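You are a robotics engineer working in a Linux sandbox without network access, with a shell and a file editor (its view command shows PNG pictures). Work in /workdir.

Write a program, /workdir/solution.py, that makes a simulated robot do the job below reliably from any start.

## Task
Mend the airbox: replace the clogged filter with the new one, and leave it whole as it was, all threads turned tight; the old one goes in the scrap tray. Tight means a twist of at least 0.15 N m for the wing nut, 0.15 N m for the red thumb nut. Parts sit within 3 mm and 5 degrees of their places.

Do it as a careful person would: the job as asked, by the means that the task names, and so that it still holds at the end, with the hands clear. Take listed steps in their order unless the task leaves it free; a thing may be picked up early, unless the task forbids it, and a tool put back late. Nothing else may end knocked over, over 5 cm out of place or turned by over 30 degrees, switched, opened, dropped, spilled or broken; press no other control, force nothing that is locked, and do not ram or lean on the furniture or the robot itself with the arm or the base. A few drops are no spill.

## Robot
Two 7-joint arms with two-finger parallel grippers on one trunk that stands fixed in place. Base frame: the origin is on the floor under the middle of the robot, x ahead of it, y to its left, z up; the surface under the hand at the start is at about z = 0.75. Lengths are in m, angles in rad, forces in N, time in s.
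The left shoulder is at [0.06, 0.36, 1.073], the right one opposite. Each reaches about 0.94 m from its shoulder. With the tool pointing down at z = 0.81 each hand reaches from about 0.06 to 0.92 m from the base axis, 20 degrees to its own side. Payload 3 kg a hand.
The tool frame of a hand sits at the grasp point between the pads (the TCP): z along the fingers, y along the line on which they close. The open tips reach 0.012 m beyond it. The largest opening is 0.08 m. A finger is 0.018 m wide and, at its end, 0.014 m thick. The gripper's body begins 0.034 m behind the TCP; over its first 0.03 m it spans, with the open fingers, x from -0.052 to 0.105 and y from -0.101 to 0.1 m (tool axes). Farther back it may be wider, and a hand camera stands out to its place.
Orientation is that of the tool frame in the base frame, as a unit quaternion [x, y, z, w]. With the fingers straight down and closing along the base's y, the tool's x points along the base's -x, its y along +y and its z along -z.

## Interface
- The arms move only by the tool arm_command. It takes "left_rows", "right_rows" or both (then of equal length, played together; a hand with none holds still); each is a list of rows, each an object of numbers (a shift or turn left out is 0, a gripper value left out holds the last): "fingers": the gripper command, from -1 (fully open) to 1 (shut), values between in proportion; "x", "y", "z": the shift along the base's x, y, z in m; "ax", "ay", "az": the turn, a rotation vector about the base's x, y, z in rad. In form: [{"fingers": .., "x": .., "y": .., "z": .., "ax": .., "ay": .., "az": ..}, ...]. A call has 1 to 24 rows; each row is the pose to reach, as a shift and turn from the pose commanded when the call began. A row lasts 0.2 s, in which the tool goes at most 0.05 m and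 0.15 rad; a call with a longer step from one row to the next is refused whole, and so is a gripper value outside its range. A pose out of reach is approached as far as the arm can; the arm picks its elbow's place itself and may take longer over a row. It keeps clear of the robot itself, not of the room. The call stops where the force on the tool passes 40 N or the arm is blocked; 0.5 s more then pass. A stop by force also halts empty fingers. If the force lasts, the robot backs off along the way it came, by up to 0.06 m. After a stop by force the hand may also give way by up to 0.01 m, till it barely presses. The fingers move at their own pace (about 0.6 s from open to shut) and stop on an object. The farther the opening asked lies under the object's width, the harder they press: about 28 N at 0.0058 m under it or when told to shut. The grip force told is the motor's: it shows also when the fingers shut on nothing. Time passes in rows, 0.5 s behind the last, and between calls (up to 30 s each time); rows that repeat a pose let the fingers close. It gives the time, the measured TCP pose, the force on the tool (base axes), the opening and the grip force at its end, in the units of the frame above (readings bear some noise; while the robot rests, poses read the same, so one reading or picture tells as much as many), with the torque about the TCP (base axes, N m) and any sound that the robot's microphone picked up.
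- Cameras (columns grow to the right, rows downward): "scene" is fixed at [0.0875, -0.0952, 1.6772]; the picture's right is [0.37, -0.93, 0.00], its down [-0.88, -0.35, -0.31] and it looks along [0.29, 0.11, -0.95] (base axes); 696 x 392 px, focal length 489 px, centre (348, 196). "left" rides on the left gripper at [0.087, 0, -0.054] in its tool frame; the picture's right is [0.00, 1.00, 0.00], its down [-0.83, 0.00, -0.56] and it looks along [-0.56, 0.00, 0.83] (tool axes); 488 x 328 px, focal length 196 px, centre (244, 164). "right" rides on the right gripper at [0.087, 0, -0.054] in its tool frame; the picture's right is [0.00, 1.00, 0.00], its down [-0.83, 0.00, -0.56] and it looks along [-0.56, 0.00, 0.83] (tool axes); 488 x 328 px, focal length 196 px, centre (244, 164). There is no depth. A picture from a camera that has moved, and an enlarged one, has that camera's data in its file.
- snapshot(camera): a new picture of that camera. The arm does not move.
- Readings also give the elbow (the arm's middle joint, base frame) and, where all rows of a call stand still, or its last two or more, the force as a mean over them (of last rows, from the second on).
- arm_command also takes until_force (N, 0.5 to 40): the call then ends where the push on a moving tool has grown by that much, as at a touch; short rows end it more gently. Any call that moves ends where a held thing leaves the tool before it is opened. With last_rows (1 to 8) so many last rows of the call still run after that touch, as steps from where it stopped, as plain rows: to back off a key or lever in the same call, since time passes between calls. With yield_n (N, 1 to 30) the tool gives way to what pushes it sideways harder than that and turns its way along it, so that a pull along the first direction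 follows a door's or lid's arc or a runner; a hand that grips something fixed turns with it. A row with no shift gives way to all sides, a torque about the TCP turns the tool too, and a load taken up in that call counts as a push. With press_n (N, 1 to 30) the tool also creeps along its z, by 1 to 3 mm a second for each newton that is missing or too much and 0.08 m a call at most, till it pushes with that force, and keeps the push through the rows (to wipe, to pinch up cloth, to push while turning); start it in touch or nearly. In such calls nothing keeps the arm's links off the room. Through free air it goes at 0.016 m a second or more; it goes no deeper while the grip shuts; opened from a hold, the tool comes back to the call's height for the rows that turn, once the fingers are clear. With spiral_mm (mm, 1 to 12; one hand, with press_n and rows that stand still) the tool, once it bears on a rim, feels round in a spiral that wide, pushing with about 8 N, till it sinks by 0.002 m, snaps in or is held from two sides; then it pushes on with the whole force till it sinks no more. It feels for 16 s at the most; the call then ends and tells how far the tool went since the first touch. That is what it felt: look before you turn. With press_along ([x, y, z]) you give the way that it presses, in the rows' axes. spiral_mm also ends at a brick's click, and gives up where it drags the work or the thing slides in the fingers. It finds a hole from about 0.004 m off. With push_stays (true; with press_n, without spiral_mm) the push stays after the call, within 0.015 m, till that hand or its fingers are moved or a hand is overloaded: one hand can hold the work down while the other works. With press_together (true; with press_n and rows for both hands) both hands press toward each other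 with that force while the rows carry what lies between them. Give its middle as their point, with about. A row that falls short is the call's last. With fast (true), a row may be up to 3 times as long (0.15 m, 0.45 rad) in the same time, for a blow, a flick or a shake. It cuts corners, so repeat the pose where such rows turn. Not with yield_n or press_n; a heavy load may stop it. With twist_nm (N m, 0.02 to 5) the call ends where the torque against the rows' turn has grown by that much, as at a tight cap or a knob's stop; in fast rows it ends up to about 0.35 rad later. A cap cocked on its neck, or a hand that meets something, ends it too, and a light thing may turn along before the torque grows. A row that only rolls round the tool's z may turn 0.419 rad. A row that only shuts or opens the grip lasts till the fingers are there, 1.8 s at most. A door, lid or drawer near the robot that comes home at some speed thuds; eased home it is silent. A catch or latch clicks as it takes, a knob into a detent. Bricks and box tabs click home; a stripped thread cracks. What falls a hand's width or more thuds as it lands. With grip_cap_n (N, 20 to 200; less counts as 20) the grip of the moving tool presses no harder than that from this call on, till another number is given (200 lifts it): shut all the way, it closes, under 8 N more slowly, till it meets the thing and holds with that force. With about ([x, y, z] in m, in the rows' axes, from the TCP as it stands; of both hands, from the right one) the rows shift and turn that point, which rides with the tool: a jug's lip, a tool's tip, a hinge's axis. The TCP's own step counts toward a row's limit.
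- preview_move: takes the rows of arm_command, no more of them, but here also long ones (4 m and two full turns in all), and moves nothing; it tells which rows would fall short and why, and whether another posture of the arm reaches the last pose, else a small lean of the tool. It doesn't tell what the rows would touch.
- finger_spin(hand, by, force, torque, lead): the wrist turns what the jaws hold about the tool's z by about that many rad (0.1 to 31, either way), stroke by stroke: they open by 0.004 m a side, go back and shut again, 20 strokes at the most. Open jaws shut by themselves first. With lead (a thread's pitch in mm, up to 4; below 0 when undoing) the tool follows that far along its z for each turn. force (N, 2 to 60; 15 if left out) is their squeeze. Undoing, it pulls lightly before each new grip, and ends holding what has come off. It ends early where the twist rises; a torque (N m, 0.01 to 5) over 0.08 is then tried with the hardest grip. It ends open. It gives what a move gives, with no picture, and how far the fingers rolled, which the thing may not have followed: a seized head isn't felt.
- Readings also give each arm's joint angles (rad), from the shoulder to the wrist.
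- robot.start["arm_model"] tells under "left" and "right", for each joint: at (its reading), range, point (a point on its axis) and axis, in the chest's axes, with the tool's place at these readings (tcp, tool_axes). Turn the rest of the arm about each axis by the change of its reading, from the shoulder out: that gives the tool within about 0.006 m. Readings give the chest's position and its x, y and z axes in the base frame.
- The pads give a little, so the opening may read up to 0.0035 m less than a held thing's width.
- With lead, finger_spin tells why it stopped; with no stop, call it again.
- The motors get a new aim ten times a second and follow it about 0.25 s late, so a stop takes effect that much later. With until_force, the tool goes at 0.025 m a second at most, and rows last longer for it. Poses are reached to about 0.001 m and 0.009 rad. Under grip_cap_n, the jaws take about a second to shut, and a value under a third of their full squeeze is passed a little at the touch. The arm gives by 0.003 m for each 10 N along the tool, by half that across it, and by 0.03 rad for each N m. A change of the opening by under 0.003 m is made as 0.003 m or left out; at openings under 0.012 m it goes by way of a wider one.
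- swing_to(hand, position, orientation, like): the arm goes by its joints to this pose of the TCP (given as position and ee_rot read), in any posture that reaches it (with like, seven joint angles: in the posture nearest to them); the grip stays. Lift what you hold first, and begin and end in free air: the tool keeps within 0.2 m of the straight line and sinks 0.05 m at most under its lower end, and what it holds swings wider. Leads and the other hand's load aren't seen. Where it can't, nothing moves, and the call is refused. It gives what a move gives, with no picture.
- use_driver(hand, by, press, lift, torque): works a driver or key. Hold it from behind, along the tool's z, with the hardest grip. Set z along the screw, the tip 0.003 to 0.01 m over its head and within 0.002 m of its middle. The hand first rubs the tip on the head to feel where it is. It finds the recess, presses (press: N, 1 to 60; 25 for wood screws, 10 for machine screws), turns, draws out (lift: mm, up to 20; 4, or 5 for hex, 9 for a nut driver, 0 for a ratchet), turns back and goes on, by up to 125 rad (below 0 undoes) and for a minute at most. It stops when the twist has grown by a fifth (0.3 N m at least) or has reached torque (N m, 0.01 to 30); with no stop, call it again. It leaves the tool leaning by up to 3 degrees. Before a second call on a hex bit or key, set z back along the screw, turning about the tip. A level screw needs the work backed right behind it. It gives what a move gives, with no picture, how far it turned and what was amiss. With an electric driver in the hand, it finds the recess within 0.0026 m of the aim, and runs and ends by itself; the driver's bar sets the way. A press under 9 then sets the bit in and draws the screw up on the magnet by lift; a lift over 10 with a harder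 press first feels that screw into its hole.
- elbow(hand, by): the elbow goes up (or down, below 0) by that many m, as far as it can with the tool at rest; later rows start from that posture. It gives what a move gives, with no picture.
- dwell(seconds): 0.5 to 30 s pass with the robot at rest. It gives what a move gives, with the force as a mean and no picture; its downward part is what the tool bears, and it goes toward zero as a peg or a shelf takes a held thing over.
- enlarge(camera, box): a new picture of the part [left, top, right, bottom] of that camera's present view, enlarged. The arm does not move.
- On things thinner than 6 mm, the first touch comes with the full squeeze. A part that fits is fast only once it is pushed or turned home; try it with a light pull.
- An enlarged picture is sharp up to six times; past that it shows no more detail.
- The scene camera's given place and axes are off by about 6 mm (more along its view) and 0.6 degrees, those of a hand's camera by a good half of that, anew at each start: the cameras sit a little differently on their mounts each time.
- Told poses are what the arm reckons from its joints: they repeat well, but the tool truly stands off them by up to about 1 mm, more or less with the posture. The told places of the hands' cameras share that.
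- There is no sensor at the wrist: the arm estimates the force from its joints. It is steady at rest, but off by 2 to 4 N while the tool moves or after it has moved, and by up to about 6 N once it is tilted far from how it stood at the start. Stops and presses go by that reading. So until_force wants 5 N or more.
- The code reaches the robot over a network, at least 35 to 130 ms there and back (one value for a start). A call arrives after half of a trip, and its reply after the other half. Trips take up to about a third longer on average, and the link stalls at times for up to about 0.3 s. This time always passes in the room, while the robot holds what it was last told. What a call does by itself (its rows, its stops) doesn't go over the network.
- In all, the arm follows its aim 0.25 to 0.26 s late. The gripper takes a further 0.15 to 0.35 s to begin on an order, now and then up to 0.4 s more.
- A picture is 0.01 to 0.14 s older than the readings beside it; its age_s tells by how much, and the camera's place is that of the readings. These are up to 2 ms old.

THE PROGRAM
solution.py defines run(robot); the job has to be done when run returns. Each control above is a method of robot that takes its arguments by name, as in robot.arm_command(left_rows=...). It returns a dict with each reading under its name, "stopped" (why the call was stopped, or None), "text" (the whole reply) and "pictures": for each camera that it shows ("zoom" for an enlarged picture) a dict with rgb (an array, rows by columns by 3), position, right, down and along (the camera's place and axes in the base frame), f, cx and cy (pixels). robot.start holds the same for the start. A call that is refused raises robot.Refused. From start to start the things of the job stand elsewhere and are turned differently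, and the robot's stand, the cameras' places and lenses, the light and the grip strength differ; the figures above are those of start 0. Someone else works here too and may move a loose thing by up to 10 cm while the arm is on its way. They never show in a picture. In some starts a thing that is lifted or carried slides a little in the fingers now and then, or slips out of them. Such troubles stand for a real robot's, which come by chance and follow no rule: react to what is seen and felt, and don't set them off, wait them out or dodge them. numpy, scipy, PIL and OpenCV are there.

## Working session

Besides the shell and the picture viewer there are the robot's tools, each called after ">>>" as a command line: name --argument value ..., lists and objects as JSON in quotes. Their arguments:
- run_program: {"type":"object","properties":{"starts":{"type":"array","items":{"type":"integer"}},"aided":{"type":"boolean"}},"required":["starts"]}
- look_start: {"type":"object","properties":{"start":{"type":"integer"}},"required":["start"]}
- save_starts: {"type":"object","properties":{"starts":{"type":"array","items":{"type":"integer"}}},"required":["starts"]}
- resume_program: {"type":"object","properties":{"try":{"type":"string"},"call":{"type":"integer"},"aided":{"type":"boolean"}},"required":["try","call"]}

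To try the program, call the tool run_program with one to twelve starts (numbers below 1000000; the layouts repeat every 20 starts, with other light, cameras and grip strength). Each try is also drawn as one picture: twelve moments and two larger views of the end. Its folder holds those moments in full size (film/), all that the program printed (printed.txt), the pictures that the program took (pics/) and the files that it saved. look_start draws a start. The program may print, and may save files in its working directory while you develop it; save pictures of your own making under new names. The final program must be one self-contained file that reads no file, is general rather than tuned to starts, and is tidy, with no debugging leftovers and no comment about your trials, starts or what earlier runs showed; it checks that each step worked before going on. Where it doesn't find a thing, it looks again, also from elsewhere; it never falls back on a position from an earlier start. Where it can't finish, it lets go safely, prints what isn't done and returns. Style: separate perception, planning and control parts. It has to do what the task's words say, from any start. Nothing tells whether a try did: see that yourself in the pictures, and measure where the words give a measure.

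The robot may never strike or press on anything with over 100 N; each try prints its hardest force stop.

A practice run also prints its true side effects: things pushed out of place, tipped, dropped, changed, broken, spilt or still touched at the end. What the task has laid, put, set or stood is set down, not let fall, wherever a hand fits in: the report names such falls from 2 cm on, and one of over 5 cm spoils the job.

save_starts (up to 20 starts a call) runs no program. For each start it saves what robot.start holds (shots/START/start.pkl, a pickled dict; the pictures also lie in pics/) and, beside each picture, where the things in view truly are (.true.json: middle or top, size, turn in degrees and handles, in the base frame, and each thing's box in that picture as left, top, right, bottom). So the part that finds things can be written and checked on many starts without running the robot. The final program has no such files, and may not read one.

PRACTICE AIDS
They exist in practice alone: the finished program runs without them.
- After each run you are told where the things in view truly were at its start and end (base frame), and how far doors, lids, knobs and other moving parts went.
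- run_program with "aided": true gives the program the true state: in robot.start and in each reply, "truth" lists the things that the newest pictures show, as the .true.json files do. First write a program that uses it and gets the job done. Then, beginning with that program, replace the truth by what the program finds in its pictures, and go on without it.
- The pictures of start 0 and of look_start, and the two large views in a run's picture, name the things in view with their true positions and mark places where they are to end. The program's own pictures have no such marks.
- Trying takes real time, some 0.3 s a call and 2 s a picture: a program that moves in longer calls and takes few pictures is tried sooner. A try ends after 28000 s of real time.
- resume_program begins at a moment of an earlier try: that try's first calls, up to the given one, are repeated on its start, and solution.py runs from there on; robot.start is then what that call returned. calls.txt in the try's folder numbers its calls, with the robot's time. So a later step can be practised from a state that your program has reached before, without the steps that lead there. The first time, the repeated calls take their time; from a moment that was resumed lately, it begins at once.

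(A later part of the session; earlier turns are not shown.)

```bash
cd /workdir && wc -l src/*.py dev/*.py && cat src/1_geometry.py && cat src/2_models.py
```

```text
    75 src/1_geometry.py
   226 src/2_models.py
   378 src/3_perception.py
   396 src/4_planning.py
   214 src/5_control.py
   515 src/6_job.py
    38 dev/bundle.py
    24 dev/e.py
    14 dev/io_.py
    55 dev/lib.py
     5 dev/models0.py
    14 dev/mont.py
    20 dev/ortho.py
     2 dev/percept.py
    26 dev/rec.py
    91 dev/spy.py
     7 dev/st.py
    18 dev/sum.py
    25 dev/t1.py
     7 dev/t10.py
    17 dev/t11.py
    21 dev/t12.py
    33 dev/t13.py
    12 dev/t14.py
    10 dev/t15.py
    11 dev/t16.py
    15 dev/t17.py
    10 dev/t18.py
    28 dev/t19.py
    18 dev/t2.py
    11 dev/t20.py
    20 dev/t21.py
    22 dev/t3.py
    25 dev/t4.py
    20 dev/t5.py
    21 dev/t6.py
    13 dev/t7.py
     8 dev/t8.py
    45 dev/t9.py
     8 dev/tw.py
    15 dev/viz.py
    17 dev/x1.py
    13 dev/x2.py
  2563 total
from itertools import product

import cv2
import numpy as np
from scipy.spatial import cKDTree
from scipy.spatial.transform import Rotation

# ----------------------------------------------------------------------------
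# Geometry
# ----------------------------------------------------------------------------


def turn(vector):
    """Rotation matrix of a rotation vector."""
    return cv2.Rodrigues(np.asarray(vector, float))[0]


def turn_vector(matrix):
    return Rotation.from_matrix(matrix).as_rotvec()


def wrap(angle, period=2 * np.pi):
    return (angle + period / 2) % period - period / 2


class Pose:
    """A rigid frame: origin p, axes as the columns of R."""

    def __init__(self, p=(0, 0, 0), R=None):
        self.p = np.array(p, float)
        self.R = np.eye(3) if R is None else np.array(R, float)

    @staticmethod
    def level(x, y, z, yaw=0.0):
        return Pose((x, y, z), turn((0, 0, yaw)))

    def __mul__(self, other):
        return Pose(self.p + self.R @ other.p, self.R @ other.R)

    def inverse(self):
        return Pose(-self.R.T @ self.p, self.R.T)

    def apply(self, points):
        return np.asarray(points, float) @ self.R.T + self.p

    def local(self, points):
        return (np.asarray(points, float) - self.p) @ self.R

    def moved(self, shift=(0, 0, 0), spin=(0, 0, 0)):
        """Shifted along, and turned in place about, the outer axes."""
        return Pose(self.p + shift, turn(spin) @ self.R)

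    @property
    def yaw(self):
        """Heading of the y axis, 0 along the outer y."""
        return float(np.arctan2(-self.R[0, 1], self.R[1, 1]))

    @property
    def tilt(self):
        return float(np.arccos(np.clip(self.R[2, 2], -1, 1)))


DOWN = np.diag([-1.0, 1.0, -1.0])
UP = np.array([0.0, 0.0, 1.0])


def hand_pose(position, yaw, pitch=0.0):
    """Fingers down, rolled to the yaw and pitched about their closing line; a pitch over 0 raises the camera."""
    return Pose(position, turn((0, 0, yaw)) @ turn((0, pitch, 0)) @ DOWN)


def pitch_of(hand):
    return float(np.arctan2(hand.R[2, 0], -hand.R[2, 2]))


# ----------------------------------------------------------------------------
# Part models: solids, and the edges that they show in a picture
# ----------------------------------------------------------------------------


def ring(radius, z, centre=(0, 0), count=48):
    """Points and tangents of a level circle."""
    a = (np.arange(count) + 0.5) * 2 * np.pi / count
    points = np.c_[centre[0] + radius * np.cos(a), centre[1] + radius * np.sin(a), np.full(count, z)]
    return points, np.c_[-np.sin(a), np.cos(a), np.zeros(count)]


def line(a, b, count=10):
    a, b = np.array(a, float), np.array(b, float)
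    share = (np.arange(count) + 0.5) / count
    return a + share[:, None] * (b - a), np.tile((b - a) / np.linalg.norm(b - a), (count, 1))


def joined(edges):
    return np.vstack([e[0] for e in edges]), np.vstack([e[1] for e in edges])


def outline(half_x, half_y, corner, z, count=30):
    """Points and tangents of a level rectangle with round corners."""
    x, y = half_x - corner, half_y - corner
    edges = [line((s * half_x, -y, z), (s * half_x, y, z), count) for s in (-1, 1)]
    edges += [line((-x, s * half_y, z), (x, s * half_y, z), count) for s in (-1, 1)]
    points, tangents = ring(corner, z, count=16)
    points[:, :2] += np.sign(points[:, :2]) * (x, y)
    return joined(edges + [(points, tangents)])


def corner_distance(beyond):
    """Distance from a solid, given how far a point lies beyond each of its faces."""
    return np.linalg.norm(np.maximum(beyond, 0), axis=-1) + np.minimum(beyond.max(-1), 0)


class Cylinder:
    def __init__(self, radius, low, high, centre=(0, 0), bore=0.0, flanks=0):
        self.radius, self.low, self.high, self.bore = radius, low, high, bore
        self.centre, self.flank_count = np.array(centre, float), flanks
        self.hull = np.vstack([ring(radius, z, centre, 16)[0] for z in (low, high)])

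    def contains(self, q, grow):
        r = np.hypot(q[..., 0] - self.centre[0], q[..., 1] - self.centre[1])
        inside = (r < self.radius + grow) & (q[..., 2] > self.low - grow) & (q[..., 2] < self.high + grow)
        return inside & (r >= self.bore - grow) if self.bore else inside

    def distance(self, q):
        out = np.hypot(q[..., 0] - self.centre[0], q[..., 1] - self.centre[1]) - self.radius
        return corner_distance(np.stack([out, np.maximum(q[..., 2] - self.high, self.low - q[..., 2])], -1))

    def flanks(self, eye):
        """The two straight lines of the outline as seen from the eye."""
        d = eye[:2] - self.centre
        if not self.flank_count or np.hypot(*d) < 1.5 * self.radius:
            return []
        spread = np.arccos(self.radius / np.hypot(*d))
        feet = [self.centre + self.radius * np.array([np.cos(a), np.sin(a)])
                for a in np.arctan2(d[1], d[0]) + np.array([-spread, spread])]
        return [line((*f, self.low), (*f, self.high), self.flank_count) for f in feet]


class Box:
    def __init__(self, low, high):
        self.low, self.high = np.minimum(low, high), np.maximum(low, high)
        self.hull = np.array(list(product(*zip(self.low, self.high))))

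    def contains(self, q, grow):
        return ((q > self.low - grow) & (q < self.high + grow)).all(-1)

    def distance(self, q):
        return corner_distance(np.maximum(self.low - q, q - self.high))

    def flanks(self, eye):
        return []


class Model:
    """A thing in its own frame, with the origin in the middle of its underside.

    symmetry is the least turn that leaves it alike (None if it is round);
    tint names its colour, which shows at the paint points;
    rests are the ways in which it may lie after a fall: (tilt, roll about its own axis, headings to try).
    """

    def __init__(self, solids, edges, symmetry=None, tint=None, paint=None, rests=()):
        self.solids, self.edges, self.rests = solids, joined(edges), rests
        self.symmetry, self.tint, self.paint = symmetry, tint, paint
        self.hull = np.vstack([solid.hull for solid in solids] or [self.edges[0]])
        self.height = self.hull[:, 2].max()
        self.radius = np.hypot(self.hull[:, 0], self.hull[:, 1]).max()
        self.middle = self.height / 2 * UP

    def lowest(self, pose):
        return pose.apply(self.hull)[:, 2].min()

    def lying_at(self, point, rests):
        """Poses with the middle at the point, for each of the rests."""
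        attitudes = [turn(2 * np.pi * k / count * UP) @ turn((0, tilt, 0)) @ turn(roll * UP)
                     for tilt, roll, count in rests for k in range(count)]
        return [Pose(point - axes @ self.middle, axes) for axes in attitudes]

    def hides(self, pose, points, eye, grow):
        """Which of the points this thing, at that pose, hides from the eye."""
        points, eye = pose.local(points), pose.local(eye)
        way = eye - points
        length = np.linalg.norm(way, axis=1, keepdims=True)
        steps = np.r_[np.arange(0.0008, 0.02, 0.0008), np.arange(0.02, 0.2, 0.0025)]
        q = points[:, None] + (way / length)[:, None] * np.minimum(steps, length)[..., None]
        hidden = np.zeros(len(points), bool)
        for solid in self.solids:
            hidden |= solid.contains(q, grow).any(1)
        return hidden

    def near_sight(self, pose, point, radius, eye):
        """Could this thing, at that pose, hide any of the ball round the point?"""
        way = eye - point
        share = np.clip((pose.p - point) @ way / (way @ way), 0, 1)
        return np.linalg.norm(point + share * way - pose.p) < radius + np.linalg.norm(self.hull, axis=1).max()

    def facing_edges(self, pose, eye):
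        """The edge points and tangents (own frame) that the thing does not hide itself."""
        flanks = [f for solid in self.solids for f in solid.flanks(pose.local(eye))]
        points, tangents = joined([self.edges] + flanks)
        keep = ~self.hides(pose, pose.apply(points), eye, -0.0003)
        return points[keep], tangents[keep]

    def seen_edges(self, pose, view):
        """Those of the facing edges that the view shows."""
        points, tangents = self.facing_edges(pose, view.pose.p)
        keep = view.shows(pose.apply(points))
        for other, where in view.blockers:
            if other is not self and keep.any() and other.near_sight(where, pose.p, self.radius + self.height, view.pose.p):
                keep[keep] = ~other.hides(where, pose.apply(points[keep]), view.pose.p, 0.0004)
        return points[keep], tangents[keep]


def fingers_model(opening):
    """Both fingers in the tool frame, as blocks that step outward toward the hand."""
    blocks = [(0.0, 0.015, -0.007, 0.0125), (0.003, 0.021, -0.013, -0.002),
              (0.006, 0.027, -0.022, -0.008), (0.003, 0.029, -0.045, -0.02)]
    solids = [Box((-0.0095, side * (opening / 2 + inner), back), (0.0095, side * (opening / 2 + outer), front))
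              for side in (-1, 1) for inner, outer, back, front in blocks]
    return Model(solids, [ring(0.001, 0)])


BENCH = 0.75
RIM = 0.07
STUD_Y = 0.08
SIDE_STUD_TOP = 0.086
MIDDLE_STUD_TOP = 0.09


def walls(half_x, half_y, thickness, height):
    return [Box((s * half_x, -half_y + 0.01, 0), (s * (half_x - thickness), half_y - 0.01, height)) for s in (-1, 1)] + \
           [Box((-half_x + 0.01, s * half_y, 0), (half_x - 0.01, s * (half_y - thickness), height)) for s in (-1, 1)]


def cover_model():
    solids = [Box((-0.067, -0.102, 0), (0.067, 0.102, 0.004)), Cylinder(0.027, 0.004, 0.03, flanks=8),
              Cylinder(0.025, 0.004, 0.032)]
    edges = [outline(0.07, 0.1048, 0.013, 0.004), ring(0.027, 0.004), ring(0.027, 0.03), ring(0.025, 0.032)]
    rests = [(0, 0, 72)] + [(tilt, roll, 48) for tilt in (0.2, 0.45) for roll in (0, np.pi / 2)]
    return Model(solids, edges, symmetry=np.pi, rests=rests)


def housing_model():
    solids, edges = walls(0.07, 0.105, 0.004, RIM), [outline(0.07, 0.105, 0.013, RIM, 16), outline(0.066, 0.101, 0.009, RIM, 16)]
    for centre in ((0, -STUD_Y), (0, STUD_Y)):
        solids += [Cylinder(0.003, 0.068, SIDE_STUD_TOP - 0.001, centre, flanks=12), Cylinder(0.0075, 0.004, 0.067, centre)]
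        edges += [ring(0.002, SIDE_STUD_TOP, centre, 16), ring(0.0065, 0.068, centre, 20), ring(0.0075, 0.067, centre, 20)]
    return Model(solids, edges, symmetry=np.pi)


def stud_model():
    """The free end of a stud, with the origin on its tip."""
    return Model([Cylinder(0.003, -0.011, -0.001, flanks=14)], [ring(0.002, 0, count=24)])


def thumb_nut_model():
    solids = [Cylinder(0.012, 0.006, 0.017, flanks=8), Cylinder(0.011, 0.006, 0.018), Cylinder(0.008, 0, 0.006, flanks=5)]
    edges = [ring(0.011, 0.018), ring(0.012, 0.017), ring(0.012, 0.006), ring(0.008, 0, count=32)]
    paint = np.vstack([ring(0.008, z, count=8)[0] for z in (0.009, 0.017)])
    return Model(solids, edges, tint="red", paint=paint, rests=[(0, 0, 1), (np.pi / 2, 0, 24), (np.pi, 0, 1)])


def wing_nut_model():
    solids = [Cylinder(0.0065, 0.0003, 0.0075, bore=0.0032, flanks=5)]
    edges = [ring(0.0065, 0.0075, count=24), ring(0.0032, 0.007, count=16), ring(0.0065, 0.0003, count=24)]
    for side in (-1, 1):
        solids.append(Box((-0.00075, side * 0.0056, 0.0029), (0.00075, side * 0.0169, 0.016)))
        for x in (-0.00075, 0.00075):
            corners = [(x, side * y, z) for y, z in ((0.0056, 0.0029), (0.0169, 0.0029), (0.0169, 0.016), (0.0056, 0.016))]
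            edges += [line(a, b, 8) for a, b in zip(corners, corners[1:] + corners[:1])]
    paint = np.array([(0, side * y, z) for side in (-1, 1) for y in (0.008, 0.014) for z in (0.006, 0.012)])
    rests = [(0, 0, 24), (2.16, 0, 24)] + [(np.pi / 2, roll, 24) for roll in (-0.38, 0, 0.38)]
    return Model(solids, edges, symmetry=np.pi, tint="brass", paint=paint, rests=rests)


def plate_model():
    solids = [Cylinder(0.0402, 0, 0.0026), Cylinder(0.0131, 0.003, 0.0146, flanks=5), Cylinder(0.0126, 0.003, 0.015)]
    edges = [ring(0.0402, 0.0026, count=72), ring(0.0131, 0.0026, count=32), ring(0.0131, 0.0146, count=32),
             ring(0.0126, 0.015, count=32), ring(0.004, 0.015, count=16)]
    return Model(solids, edges, rests=[(0, 0, 1), (0.2, 0, 8), (0.4, 0, 12), (0.6, 0, 16)])


def filter_model(tint=None):
    edges = [ring(0.0411, 0.058), ring(0.025, 0.058), ring(0.0411, 0.0545), ring(0.0411, 0)]
    return Model([Cylinder(0.0411, 0, 0.058, bore=0.025, flanks=8)], edges, tint=tint,
                 paint=ring(0.033, 0.058, count=16)[0], rests=[(0, 0, 1), (0.25, 0, 8), (np.pi / 2, 0, 36)])


def tray_model():
    paint = np.array([(x, y, 0.02) for x in np.linspace(-0.05, 0.05, 4) for y in np.linspace(-0.05, 0.05, 4)])
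    return Model(walls(0.0625, 0.0625, 0.003, 0.03), [outline(0.0625, 0.0625, 0.008, 0.03, 16)],
                 symmetry=np.pi / 2, tint="blue", paint=paint)


def leaflet_model():
    foot, top, side = np.array([-0.094, 0, 0]), np.array([0.092, 0, 0.265]), np.array([0, 0.21, 0])
    edges = [line(foot - side, foot + side, 40)]
    edges += [line(foot + s * side, (foot + top) / 2 + s * side, 20) for s in (-1, 1)]
    return Model([], edges, symmetry=2 * np.pi)
```

```bash
cd /workdir && cat src/3_perception.py
```

```text
# ----------------------------------------------------------------------------
# Perception
# ----------------------------------------------------------------------------


def ramp(values, low, high):
    return np.clip((values - low) / (high - low), 0, 1)


class View:
    """A picture with its camera, and the (model, pose) pairs that ride on the hand or stand about."""

    def __init__(self, picture, mount_error=None, riders=(), others=()):
        self.rgb = np.asarray(picture["rgb"])
        self.f, self.centre = picture["f"], np.array([picture["cx"], picture["cy"]]) - 0.5
        axes = np.array([picture["right"], picture["down"], picture["along"]], float).T
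        self.told = Pose(picture["position"], Rotation.from_matrix(axes).as_matrix())
        self.pose = self.told * (mount_error or Pose())
        self.riders, self.blockers = list(riders), [*riders, *others]
        self.size = np.array(self.rgb.shape[1::-1])
        self.tone = cv2.GaussianBlur(np.log(self.rgb.astype(np.float32) + 30), (0, 0), 0.7)
        self._maps = {}

    def project(self, points):
        q = self.pose.local(points)
        return self.centre + self.f * q[..., :2] / np.maximum(q[..., 2:], 1e-3)

    def shows(self, points, border=3):
        pixels = self.project(points)
        return ((pixels > border) & (pixels < self.size - 1 - border)).all(-1)

    def at_height(self, pixels, z):
        """Where the rays of these pixels meet the level z."""
        flat = (np.asarray(pixels, float) - self.centre) / self.f
        rays = np.concatenate([flat, np.ones_like(flat[..., :1])], -1) @ self.pose.R.T
        return self.pose.p + rays * (z - self.pose.p[2]) / np.minimum(rays[..., 2:], -1e-3)

    def scale(self, point):
        """Pixels to the metre at that point."""
        return self.f / max(self.pose.local(point)[2], 0.02)

    def normals(self, points, tangents):
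        along = self.project(points + 1e-4 * tangents) - self.project(points)
        along /= np.linalg.norm(along, axis=-1, keepdims=True) + 1e-12
        return np.stack([-along[..., 1], along[..., 0]], -1)

    def sample(self, image, points):
        """The image's values where the points show; 0 outside the picture."""
        pixels = np.rint(self.project(points)).astype(int)
        u, v = pixels[..., 0], pixels[..., 1]
        inside = (u >= 0) & (u < self.size[0]) & (v >= 0) & (v < self.size[1])
        return image[v * inside, u * inside] * inside

    def clear(self, but=None):
        """1 at the pixels that nothing on the hand covers."""
        riders = [(model, pose) for model, pose in self.riders if model is not but]
        key = ("clear", len(riders))
        if key not in self._maps:
            mask = np.ones(self.rgb.shape[:2], np.uint8)
            for model, pose in riders:
                for solid in model.solids:
                    pixels = np.clip(self.project(pose.apply(solid.hull)), -1e4, 1e4).astype(np.int32)
                    cv2.fillConvexPoly(mask, cv2.convexHull(pixels), 0)
            self._maps[key] = mask.astype(np.float32)
        return self._maps[key]

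    def tint(self, name):
        """Per pixel how much it has that colour (0 to 1)."""
        if name not in self._maps:
            r, g, b = np.log(cv2.GaussianBlur(self.rgb.astype(np.float32), (0, 0), 0.7) + 6).transpose(2, 0, 1)
            redness, yellowness = r - g, g - b
            self._maps[name] = {
                "red": ramp(redness - 0.4 * np.maximum(yellowness, 0), 0.4, 0.65),
                "yellow": ramp(yellowness - 0.5 * redness, 0.45, 0.7),
                "brass": ramp(yellowness - redness, 0.15, 0.35),
                "blue": ramp(-redness - yellowness, 0.3, 0.6),
            }[name]
        return self._maps[name]

    def edge_field(self, blur):
        """Per pixel the doubled angle of the colour gradient, as a complex number: near 1 in size on clean edges."""
        blur = round(max(blur, 0.7) * 2) / 2
        if blur not in self._maps:
            tone = cv2.GaussianBlur(self.tone, (0, 0), max(0.5, 0.4 * blur))
            gx, gy = (cv2.Scharr(tone, cv2.CV_32F, *d) / 32 for d in ((1, 0), (0, 1)))
            power = (gx * gx + gy * gy).sum(2)
            floor = 6 * np.percentile(power, 40) + 1e-6
            real, imaginary, power = (cv2.GaussianBlur(image, (0, 0), blur) for image in
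                                      ((gx * gx - gy * gy).sum(2), 2 * (gx * gy).sum(2), power))
            self._maps[blur] = ((real + 1j * imaginary) / (power + floor)).astype(np.complex64)
        return self._maps[blur]

    def agreement(self, points, tangents, blur=1.0, shifts=np.zeros((1, 3))):
        """For each shift and edge point how well the picture shows such an edge there (-1 to 1)."""
        n = self.normals(points, tangents)
        field = self.sample(self.edge_field(blur), points + shifts[:, None])
        return (field * (n[:, 0] - 1j * n[:, 1]) ** 2).real

    def nearest_edges(self, pixels, normals, reach):
        """Along each normal, the offset of the likeliest edge (pixels) and a weight for it."""
        offsets = np.arange(-np.ceil(2 * reach) - 1, np.ceil(2 * reach) + 1.1, 0.5)
        side = np.stack([normals[:, 1], -normals[:, 0]], -1)
        profile = 0
        for k in (-1.5, 0, 1.5):
            at = (pixels + k * side)[:, None] + offsets[:, None] * normals[:, None]
            at = at.astype(np.float32)
            profile = profile + cv2.remap(self.tone, at[..., 0], at[..., 1], cv2.INTER_CUBIC,
                                          borderMode=cv2.BORDER_REPLICATE) / 3
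        slope = np.linalg.norm(profile[:, 2:] - profile[:, :-2], axis=2)
        before, here, after = slope[:, :-2], slope[:, 1:-1], slope[:, 2:]
        offsets = offsets[2:-2]
        strength = here / (here + 0.06)
        merit = ((here >= before) & (here > after)) * strength * np.exp(-0.5 * (offsets / reach) ** 2)
        k, rows = merit.argmax(1), np.arange(len(pixels))
        a, b, c = before[rows, k], here[rows, k], after[rows, k]
        fine = np.clip(0.25 * (a - c) / np.minimum(a - 2 * b + c, -1e-9), -0.25, 0.25)
        return offsets[k] + fine, strength[rows, k] ** 2 * (merit[rows, k] > 0)


ALL_WAYS = np.eye(6)
ON_A_LEVEL = ALL_WAYS[[0, 1, 5]]
ON_A_LEVEL_ROUND = ALL_WAYS[[0, 1]]


def solve_edges(place, count, reaches):
    """Fit parameters so that model edges lie on picture edges.

    place(x) gives a list of (view, points, tangents); reaches are the search widths in metres.
    """
    x = np.zeros(count)
    for reach in reaches:
        targets = []
        for view, points, tangents in place(x):
            pixels, normals = view.project(points), view.normals(points, tangents)
            width = max(reach * view.scale(points.mean(0)), 1.0)
            offsets, weights = view.nearest_edges(pixels, normals, width)
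            targets.append((pixels + offsets[:, None] * normals, normals, weights, width))

        def misses(x):
            return np.concatenate([((view.project(points) - goal) * normals).sum(1) / width
                                   for (view, points, _), (goal, normals, _, width) in zip(place(x), targets)])

        weights = np.concatenate([t[2] for t in targets])
        miss = misses(x)
        slopes = np.array([(misses(x + 1e-5 * e) - miss) / 1e-5 for e in np.eye(count)]).T
        step = np.zeros(count)
        for softness in (1.0, 0.6, 0.4, 0.4):
            w = weights / (1 + ((miss + slopes @ step) / softness) ** 2) ** 2
            normal = slopes.T @ (w[:, None] * slopes)
            step = -np.linalg.solve(normal + 1e-4 * np.diag(np.diag(normal)) + 30 * np.eye(count),
                                    slopes.T @ (w * miss))
        x = x + step
    return x


def likeness(model, pose, views, shifts=np.zeros((1, 3)), slack=0.0, most=400):
    """How well the views show the model at the pose moved by each shift: about 0 by chance, 1 at best."""
    edges = paint = shown = expected = 0
    for view in views:
        points, tangents = model.seen_edges(pose, view) if len(shifts) == 1 else model.facing_edges(pose, view.pose.p)
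        every = len(points) // most + 1
        points, tangents = pose.apply(points[::every]), tangents[::every] @ pose.R.T
        mask = view.clear(model)
        clear = view.sample(mask, points + shifts[:, None]) if len(shifts) > 1 else np.ones((1, len(points)))
        marks = view.agreement(points, tangents, max(1.0, slack * view.scale(pose.p)), shifts)
        edges, shown, expected = edges + (marks * clear).sum(1), shown + clear.sum(1), expected + len(points)
        if model.tint:
            spots = pose.apply(model.paint) + shifts[:, None]
            share = view.sample(view.tint(model.tint) * mask, spots).sum(1) / (view.sample(mask, spots).sum(1) + 0.5)
            paint = paint + share * clear.sum(1)
    count = np.maximum(shown, 0.5 * expected) + 5
    return (edges + paint) / (2 * count) if model.tint else edges / count


def refine(model, pose, views, ways, reach=0.002):
    """Move the pose in the given ways (rows: shift, turn) onto the edges that the views show."""
    for reaches in (reach * np.array([1, 1, 0.6, 0.6]), np.minimum(0.6 * reach, [0.0007, 0.0005, 0.0004, 0.0003, 0.0003])):
        seen = [(view, *model.seen_edges(pose, view)) for view in views]
        seen = [s for s in seen if len(s[1]) >= 8]
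        if not seen:
            break

        def shifted(x, start=pose):
            return start.moved(*np.split(x @ ways, 2))

        def place(x):
            at = shifted(x)
            return [(view, at.apply(points), tangents @ at.R.T) for view, points, tangents in seen]

        pose = shifted(solve_edges(place, len(ways), reaches))
    return pose


def grid(span, step, first, second):
    """Shifts that fill a square in the plane of two axes."""
    ticks = np.arange(-span, span + step / 2, step)
    return (ticks[:, None, None] * np.asarray(first) + ticks[:, None] * np.asarray(second)).reshape(-1, 3)


def best_match(model, views, guesses, shifts, step, ways, keep, allowed=lambda pose: True):
    """Try every shift of every guess and refine the best few that are allowed. Gives the best pose and its likeness."""
    found = []
    for pose in guesses:
        scores = likeness(model, pose, views, shifts, 0.6 * step, most=90)
        found += [(scores[k], pose.moved(shifts[k])) for k in np.argsort(-scores)[:8]]
    starts = []
    for _, pose in sorted(found, key=lambda f: -f[0]):
        if len(starts) < keep and all(np.abs(pose.apply(model.hull) - other.apply(model.hull)).max() > 2.5 * step
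                                      for other in starts) and allowed(pose):
            starts.append(pose)
    poses = [refine(model, pose, views, ways, step) for pose in starts]
    return max(((pose, float(likeness(model, pose, views)[0])) for pose in poses), key=lambda f: f[1], default=(guesses[0], 0.0))


def tiled(views, guesses, span, step):
    """Guesses and shifts that cover the level square round each guess, in tiles over which the model looks alike."""
    distance = min(np.linalg.norm(view.pose.p - guesses[0].p) for view in views)
    tiles = int(np.ceil(span / (0.2 * distance)))
    middles = (2 * np.arange(tiles) + 1 - tiles) * span / tiles
    return [guess.moved((x, y, 0)) for x, y, guess in product(middles, middles, guesses)], grid(span / tiles, step, (1, 0, 0), (0, 1, 0))


def search(model, views, guess, span, swing=np.pi, step=None, keep=3):
    """Find the model on the level of the guess, within span of it and turned by swing at most."""
    step = step or max(model.radius / 25, 2 / max(view.scale(guess.p) for view in views), span / 40)
    angles = [0.0]
    if model.symmetry:
        swing = min(swing, model.symmetry / 2)
        angles = np.linspace(-swing, swing, 2 * int(np.ceil(swing * model.radius / step / 1.5)) + 1)
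    guesses, shifts = tiled(views, [guess.moved(spin=(0, 0, angle)) for angle in angles], span, step)
    return best_match(model, views, guesses, shifts, step, ON_A_LEVEL if model.symmetry else ON_A_LEVEL_ROUND, keep)


def search_lying(model, views, point, rests, span, heights, step, allowed):
    """Find the model in one of the rests, with its middle within span of the point and at one of the heights over it."""
    guesses, shifts = tiled(views, model.lying_at(point, rests), span, step)
    shifts = np.vstack([shifts + height * UP for height in heights])
    return best_match(model, views, guesses, shifts, step, ALL_WAYS, 12, allowed)


def search_in_hand(model, views, tool, hold, rolls, span=0.006):
    """Find how the model lies between the fingers, having slid or swung from the hold (its pose in the tool frame)."""
    x, y, z = tool.R.T
    still = np.zeros(3)
    ways = [np.r_[axis, still] for axis in (x, y, z)] + [np.r_[still, z]] * bool(model.symmetry)
    step = max(model.radius / 80, 0.0004, span / 20)

    def match(pitches, ways):
        guesses = [tool * Pose(R=turn((0, pitch, 0))) * hold * Pose(R=turn((0, 0, roll))) for pitch in pitches for roll in rolls]
        return best_match(model, views, guesses, grid(span, step, x, z), step, np.array(ways), 5)

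    slid, swung = match([0], ways), match(np.linspace(-0.21, 0.21, 7), ways + [np.r_[still, y]])
    return swung if swung[1] > slid[1] + 0.04 else slid


def search_on_stud(model, views, seat, swing):
    """Find a nut anywhere on the length of its stud."""
    shifts = np.vstack([grid(0.003, 0.0006, (1, 0, 0), (0, 1, 0)) + (0, 0, z) for z in np.arange(-0.001, 0.009, 0.001)])
    angles = np.linspace(-swing, swing, 2 * int(swing / 0.07) + 1) if model.symmetry else [0]
    ways = ALL_WAYS[[0, 1, 2, 5] if model.symmetry else [0, 1, 2]]
    return best_match(model, views, [seat.moved(spin=(0, 0, a)) for a in angles], shifts, 0.0006, ways, 5)


def blobs(view, tint, z, smallest, largest):
    """Places on the level z of the patches of that colour whose area (square metres) is within the bounds."""
    count, _, stats, middles = cv2.connectedComponentsWithStats((view.tint(tint) * view.clear() > 0.5).astype(np.uint8))
    places = [(view.at_height(middles[k], z), stats[k, cv2.CC_STAT_AREA]) for k in range(1, count)]
    places.sort(key=lambda p: -p[1])
    return [place for place, area in places if smallest < area / view.scale(place) ** 2 < largest]


def find_coloured(model, views, z):
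    """The best match of a coloured thing that stands on the level z, anywhere in the views."""
    area = np.pi * model.radius ** 2
    places = [p for view in views for p in blobs(view, model.tint, z + 0.8 * model.height, 0.15 * area, 3 * area)[:4]]
    found = [search(model, views, Pose((*p[:2], z)), 0.6 * model.radius, keep=1) for p in places if p[0] < 0.8]
    return max(found, key=lambda f: f[1], default=(None, 0.0))


def find_closed_box(cover, views):
    """The cover on the box, by its two red nuts. Gives its pose and likeness."""
    found = []
    for view in views:
        nuts = blobs(view, "red", BENCH + RIM + 0.018, 0.0002, 0.0012)[:8]
        for a, b in product(nuts, nuts):
            if abs(np.linalg.norm(a - b) - 2 * STUD_Y) < 0.015 and a[1] > b[1]:
                guess = Pose.level(*(a + b)[:2] / 2, BENCH + RIM, np.arctan2(b[0] - a[0], a[1] - b[1]))
                pose = refine(cover, guess, [view], ON_A_LEVEL, 0.005)
                found.append((pose, float(likeness(cover, pose, [view], slack=0.003)[0])))
    return max(found, key=lambda f: f[1], default=(None, 0.0))


def find_bench_corner(views, box, tray):
    """The bench's front left corner, from the edges where its light top ends: before the box and left of the tray.

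    Gives its pose and the weaker edge's contrast.
    """
    def contrast(points, inward):
        total = 0
        for view in views:
            tone = view.tone.mean(2)
            inner, outer = points + 0.005 * inward, points - 0.005 * inward
            shown = view.sample(view.clear(), inner) * view.sample(view.clear(), outer)
            total = total + (np.clip(view.sample(tone, inner) - view.sample(tone, outer), 0, 0.3) * shown).mean(1)
        return total / 0.3 / len(views)

    found = []
    for yaw in np.arange(-0.2, 0.201, 0.02):
        frame = Pose.level(box.p[0], box.p[1], BENCH, yaw)
        fronts = np.arange(-0.35, -0.06, 0.002)
        lefts = max(frame.local(tray.p)[1], 0.05) + np.arange(0.04, 0.35, 0.002)
        front = contrast(frame.apply([[(x, y, 0) for y in np.arange(-0.45, 0.25, 0.01)] for x in fronts]), frame.R[:, 0])
        x0 = fronts[front.argmax()]
        left = contrast(frame.apply([[(x0 + x, y, 0) for x in np.arange(0, 0.25, 0.01)] for y in lefts]), -frame.R[:, 1])
        found.append((frame * Pose((x0, lefts[left.argmax()], 0)), front.max(), left.max()))
    pose, front, left = max(found, key=lambda f: 2 * f[1] + f[2])
    return pose, float(min(front, left))


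def fit_mount(views, model, pose, error):
    """Fit the hand camera's error on its mount and the model's pose together."""
    for reaches in ([0.006, 0.005, 0.004, 0.003, 0.002], [0.0015, 0.001, 0.0007], [0.0005, 0.0004, 0.0003, 0.0003]):
        for view in views:
            view.pose = view.told * error
        chosen = [view for view in views if view.scale(pose.p) * reaches[0] < 15]
        seen = [(view, *model.seen_edges(pose, view)) for view in chosen]
        seen = [s for s in seen if len(s[1]) >= 8]
        if not seen:
            break

        def changed(x, error=error, pose=pose):
            return error.moved(x[:3], x[3:6]), pose.moved((x[6], x[7], 0), (0, 0, x[8]))

        def place(x):
            mount, at = changed(x)
            for view in views:
                view.pose = view.told * mount
            return [(view, at.apply(points), tangents @ at.R.T) for view, points, tangents in seen]

        x = solve_edges(place, 9, reaches)
        place(x)
        error, pose = changed(x)
    return error, pose


def calibrate(ahead, reverse, others, model, pose):
    """Find the hand camera's true place on its mount from views of one thing.

    The reverse views are taken half a turn of the hand from those ahead, which doubles the sideways error.
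    Gives the mount's error, the thing's pose and the least likeness among the views.
    """
    error, pose = fit_mount(ahead, model, pose, Pose())
    for view in reverse:
        view.pose = view.told * error
    shift = (search(model, reverse, pose, 0.024, 0.03, 0.001)[0].p - pose.p) / 2
    views = ahead + reverse + others
    error, pose = fit_mount(views, model, pose.moved(shift), error.moved(ahead[-1].told.R.T @ shift))
    return error, pose, min(float(likeness(model, pose, [view])[0]) for view in views)


class Camera:
    """A hand camera, with what has been learnt about its place on the mount."""

    def __init__(self, robot, name):
        self.robot, self.name, self.error = robot, name, Pose()

    def view(self, riders, others):
        return View(self.robot.snapshot(camera=self.name)["pictures"][self.name], self.error, riders, others)

    def close_up(self, view, point, radius):
        """An enlarged picture of the ball of that radius, while the hand still stands as for the view."""
        half = view.size / view.size[1] * np.clip(radius * view.scale(point), view.size[1] / 12, view.size[1] / 2)
        middle = np.clip(view.project(point) + 0.5, half, view.size - half)
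        box = np.rint(np.r_[middle - half, middle + half]).astype(int).tolist()
        picture = self.robot.enlarge(camera=self.name, box=box)["pictures"]["zoom"]
        return View(picture, self.error, view.riders, view.blockers[len(view.riders):])
```

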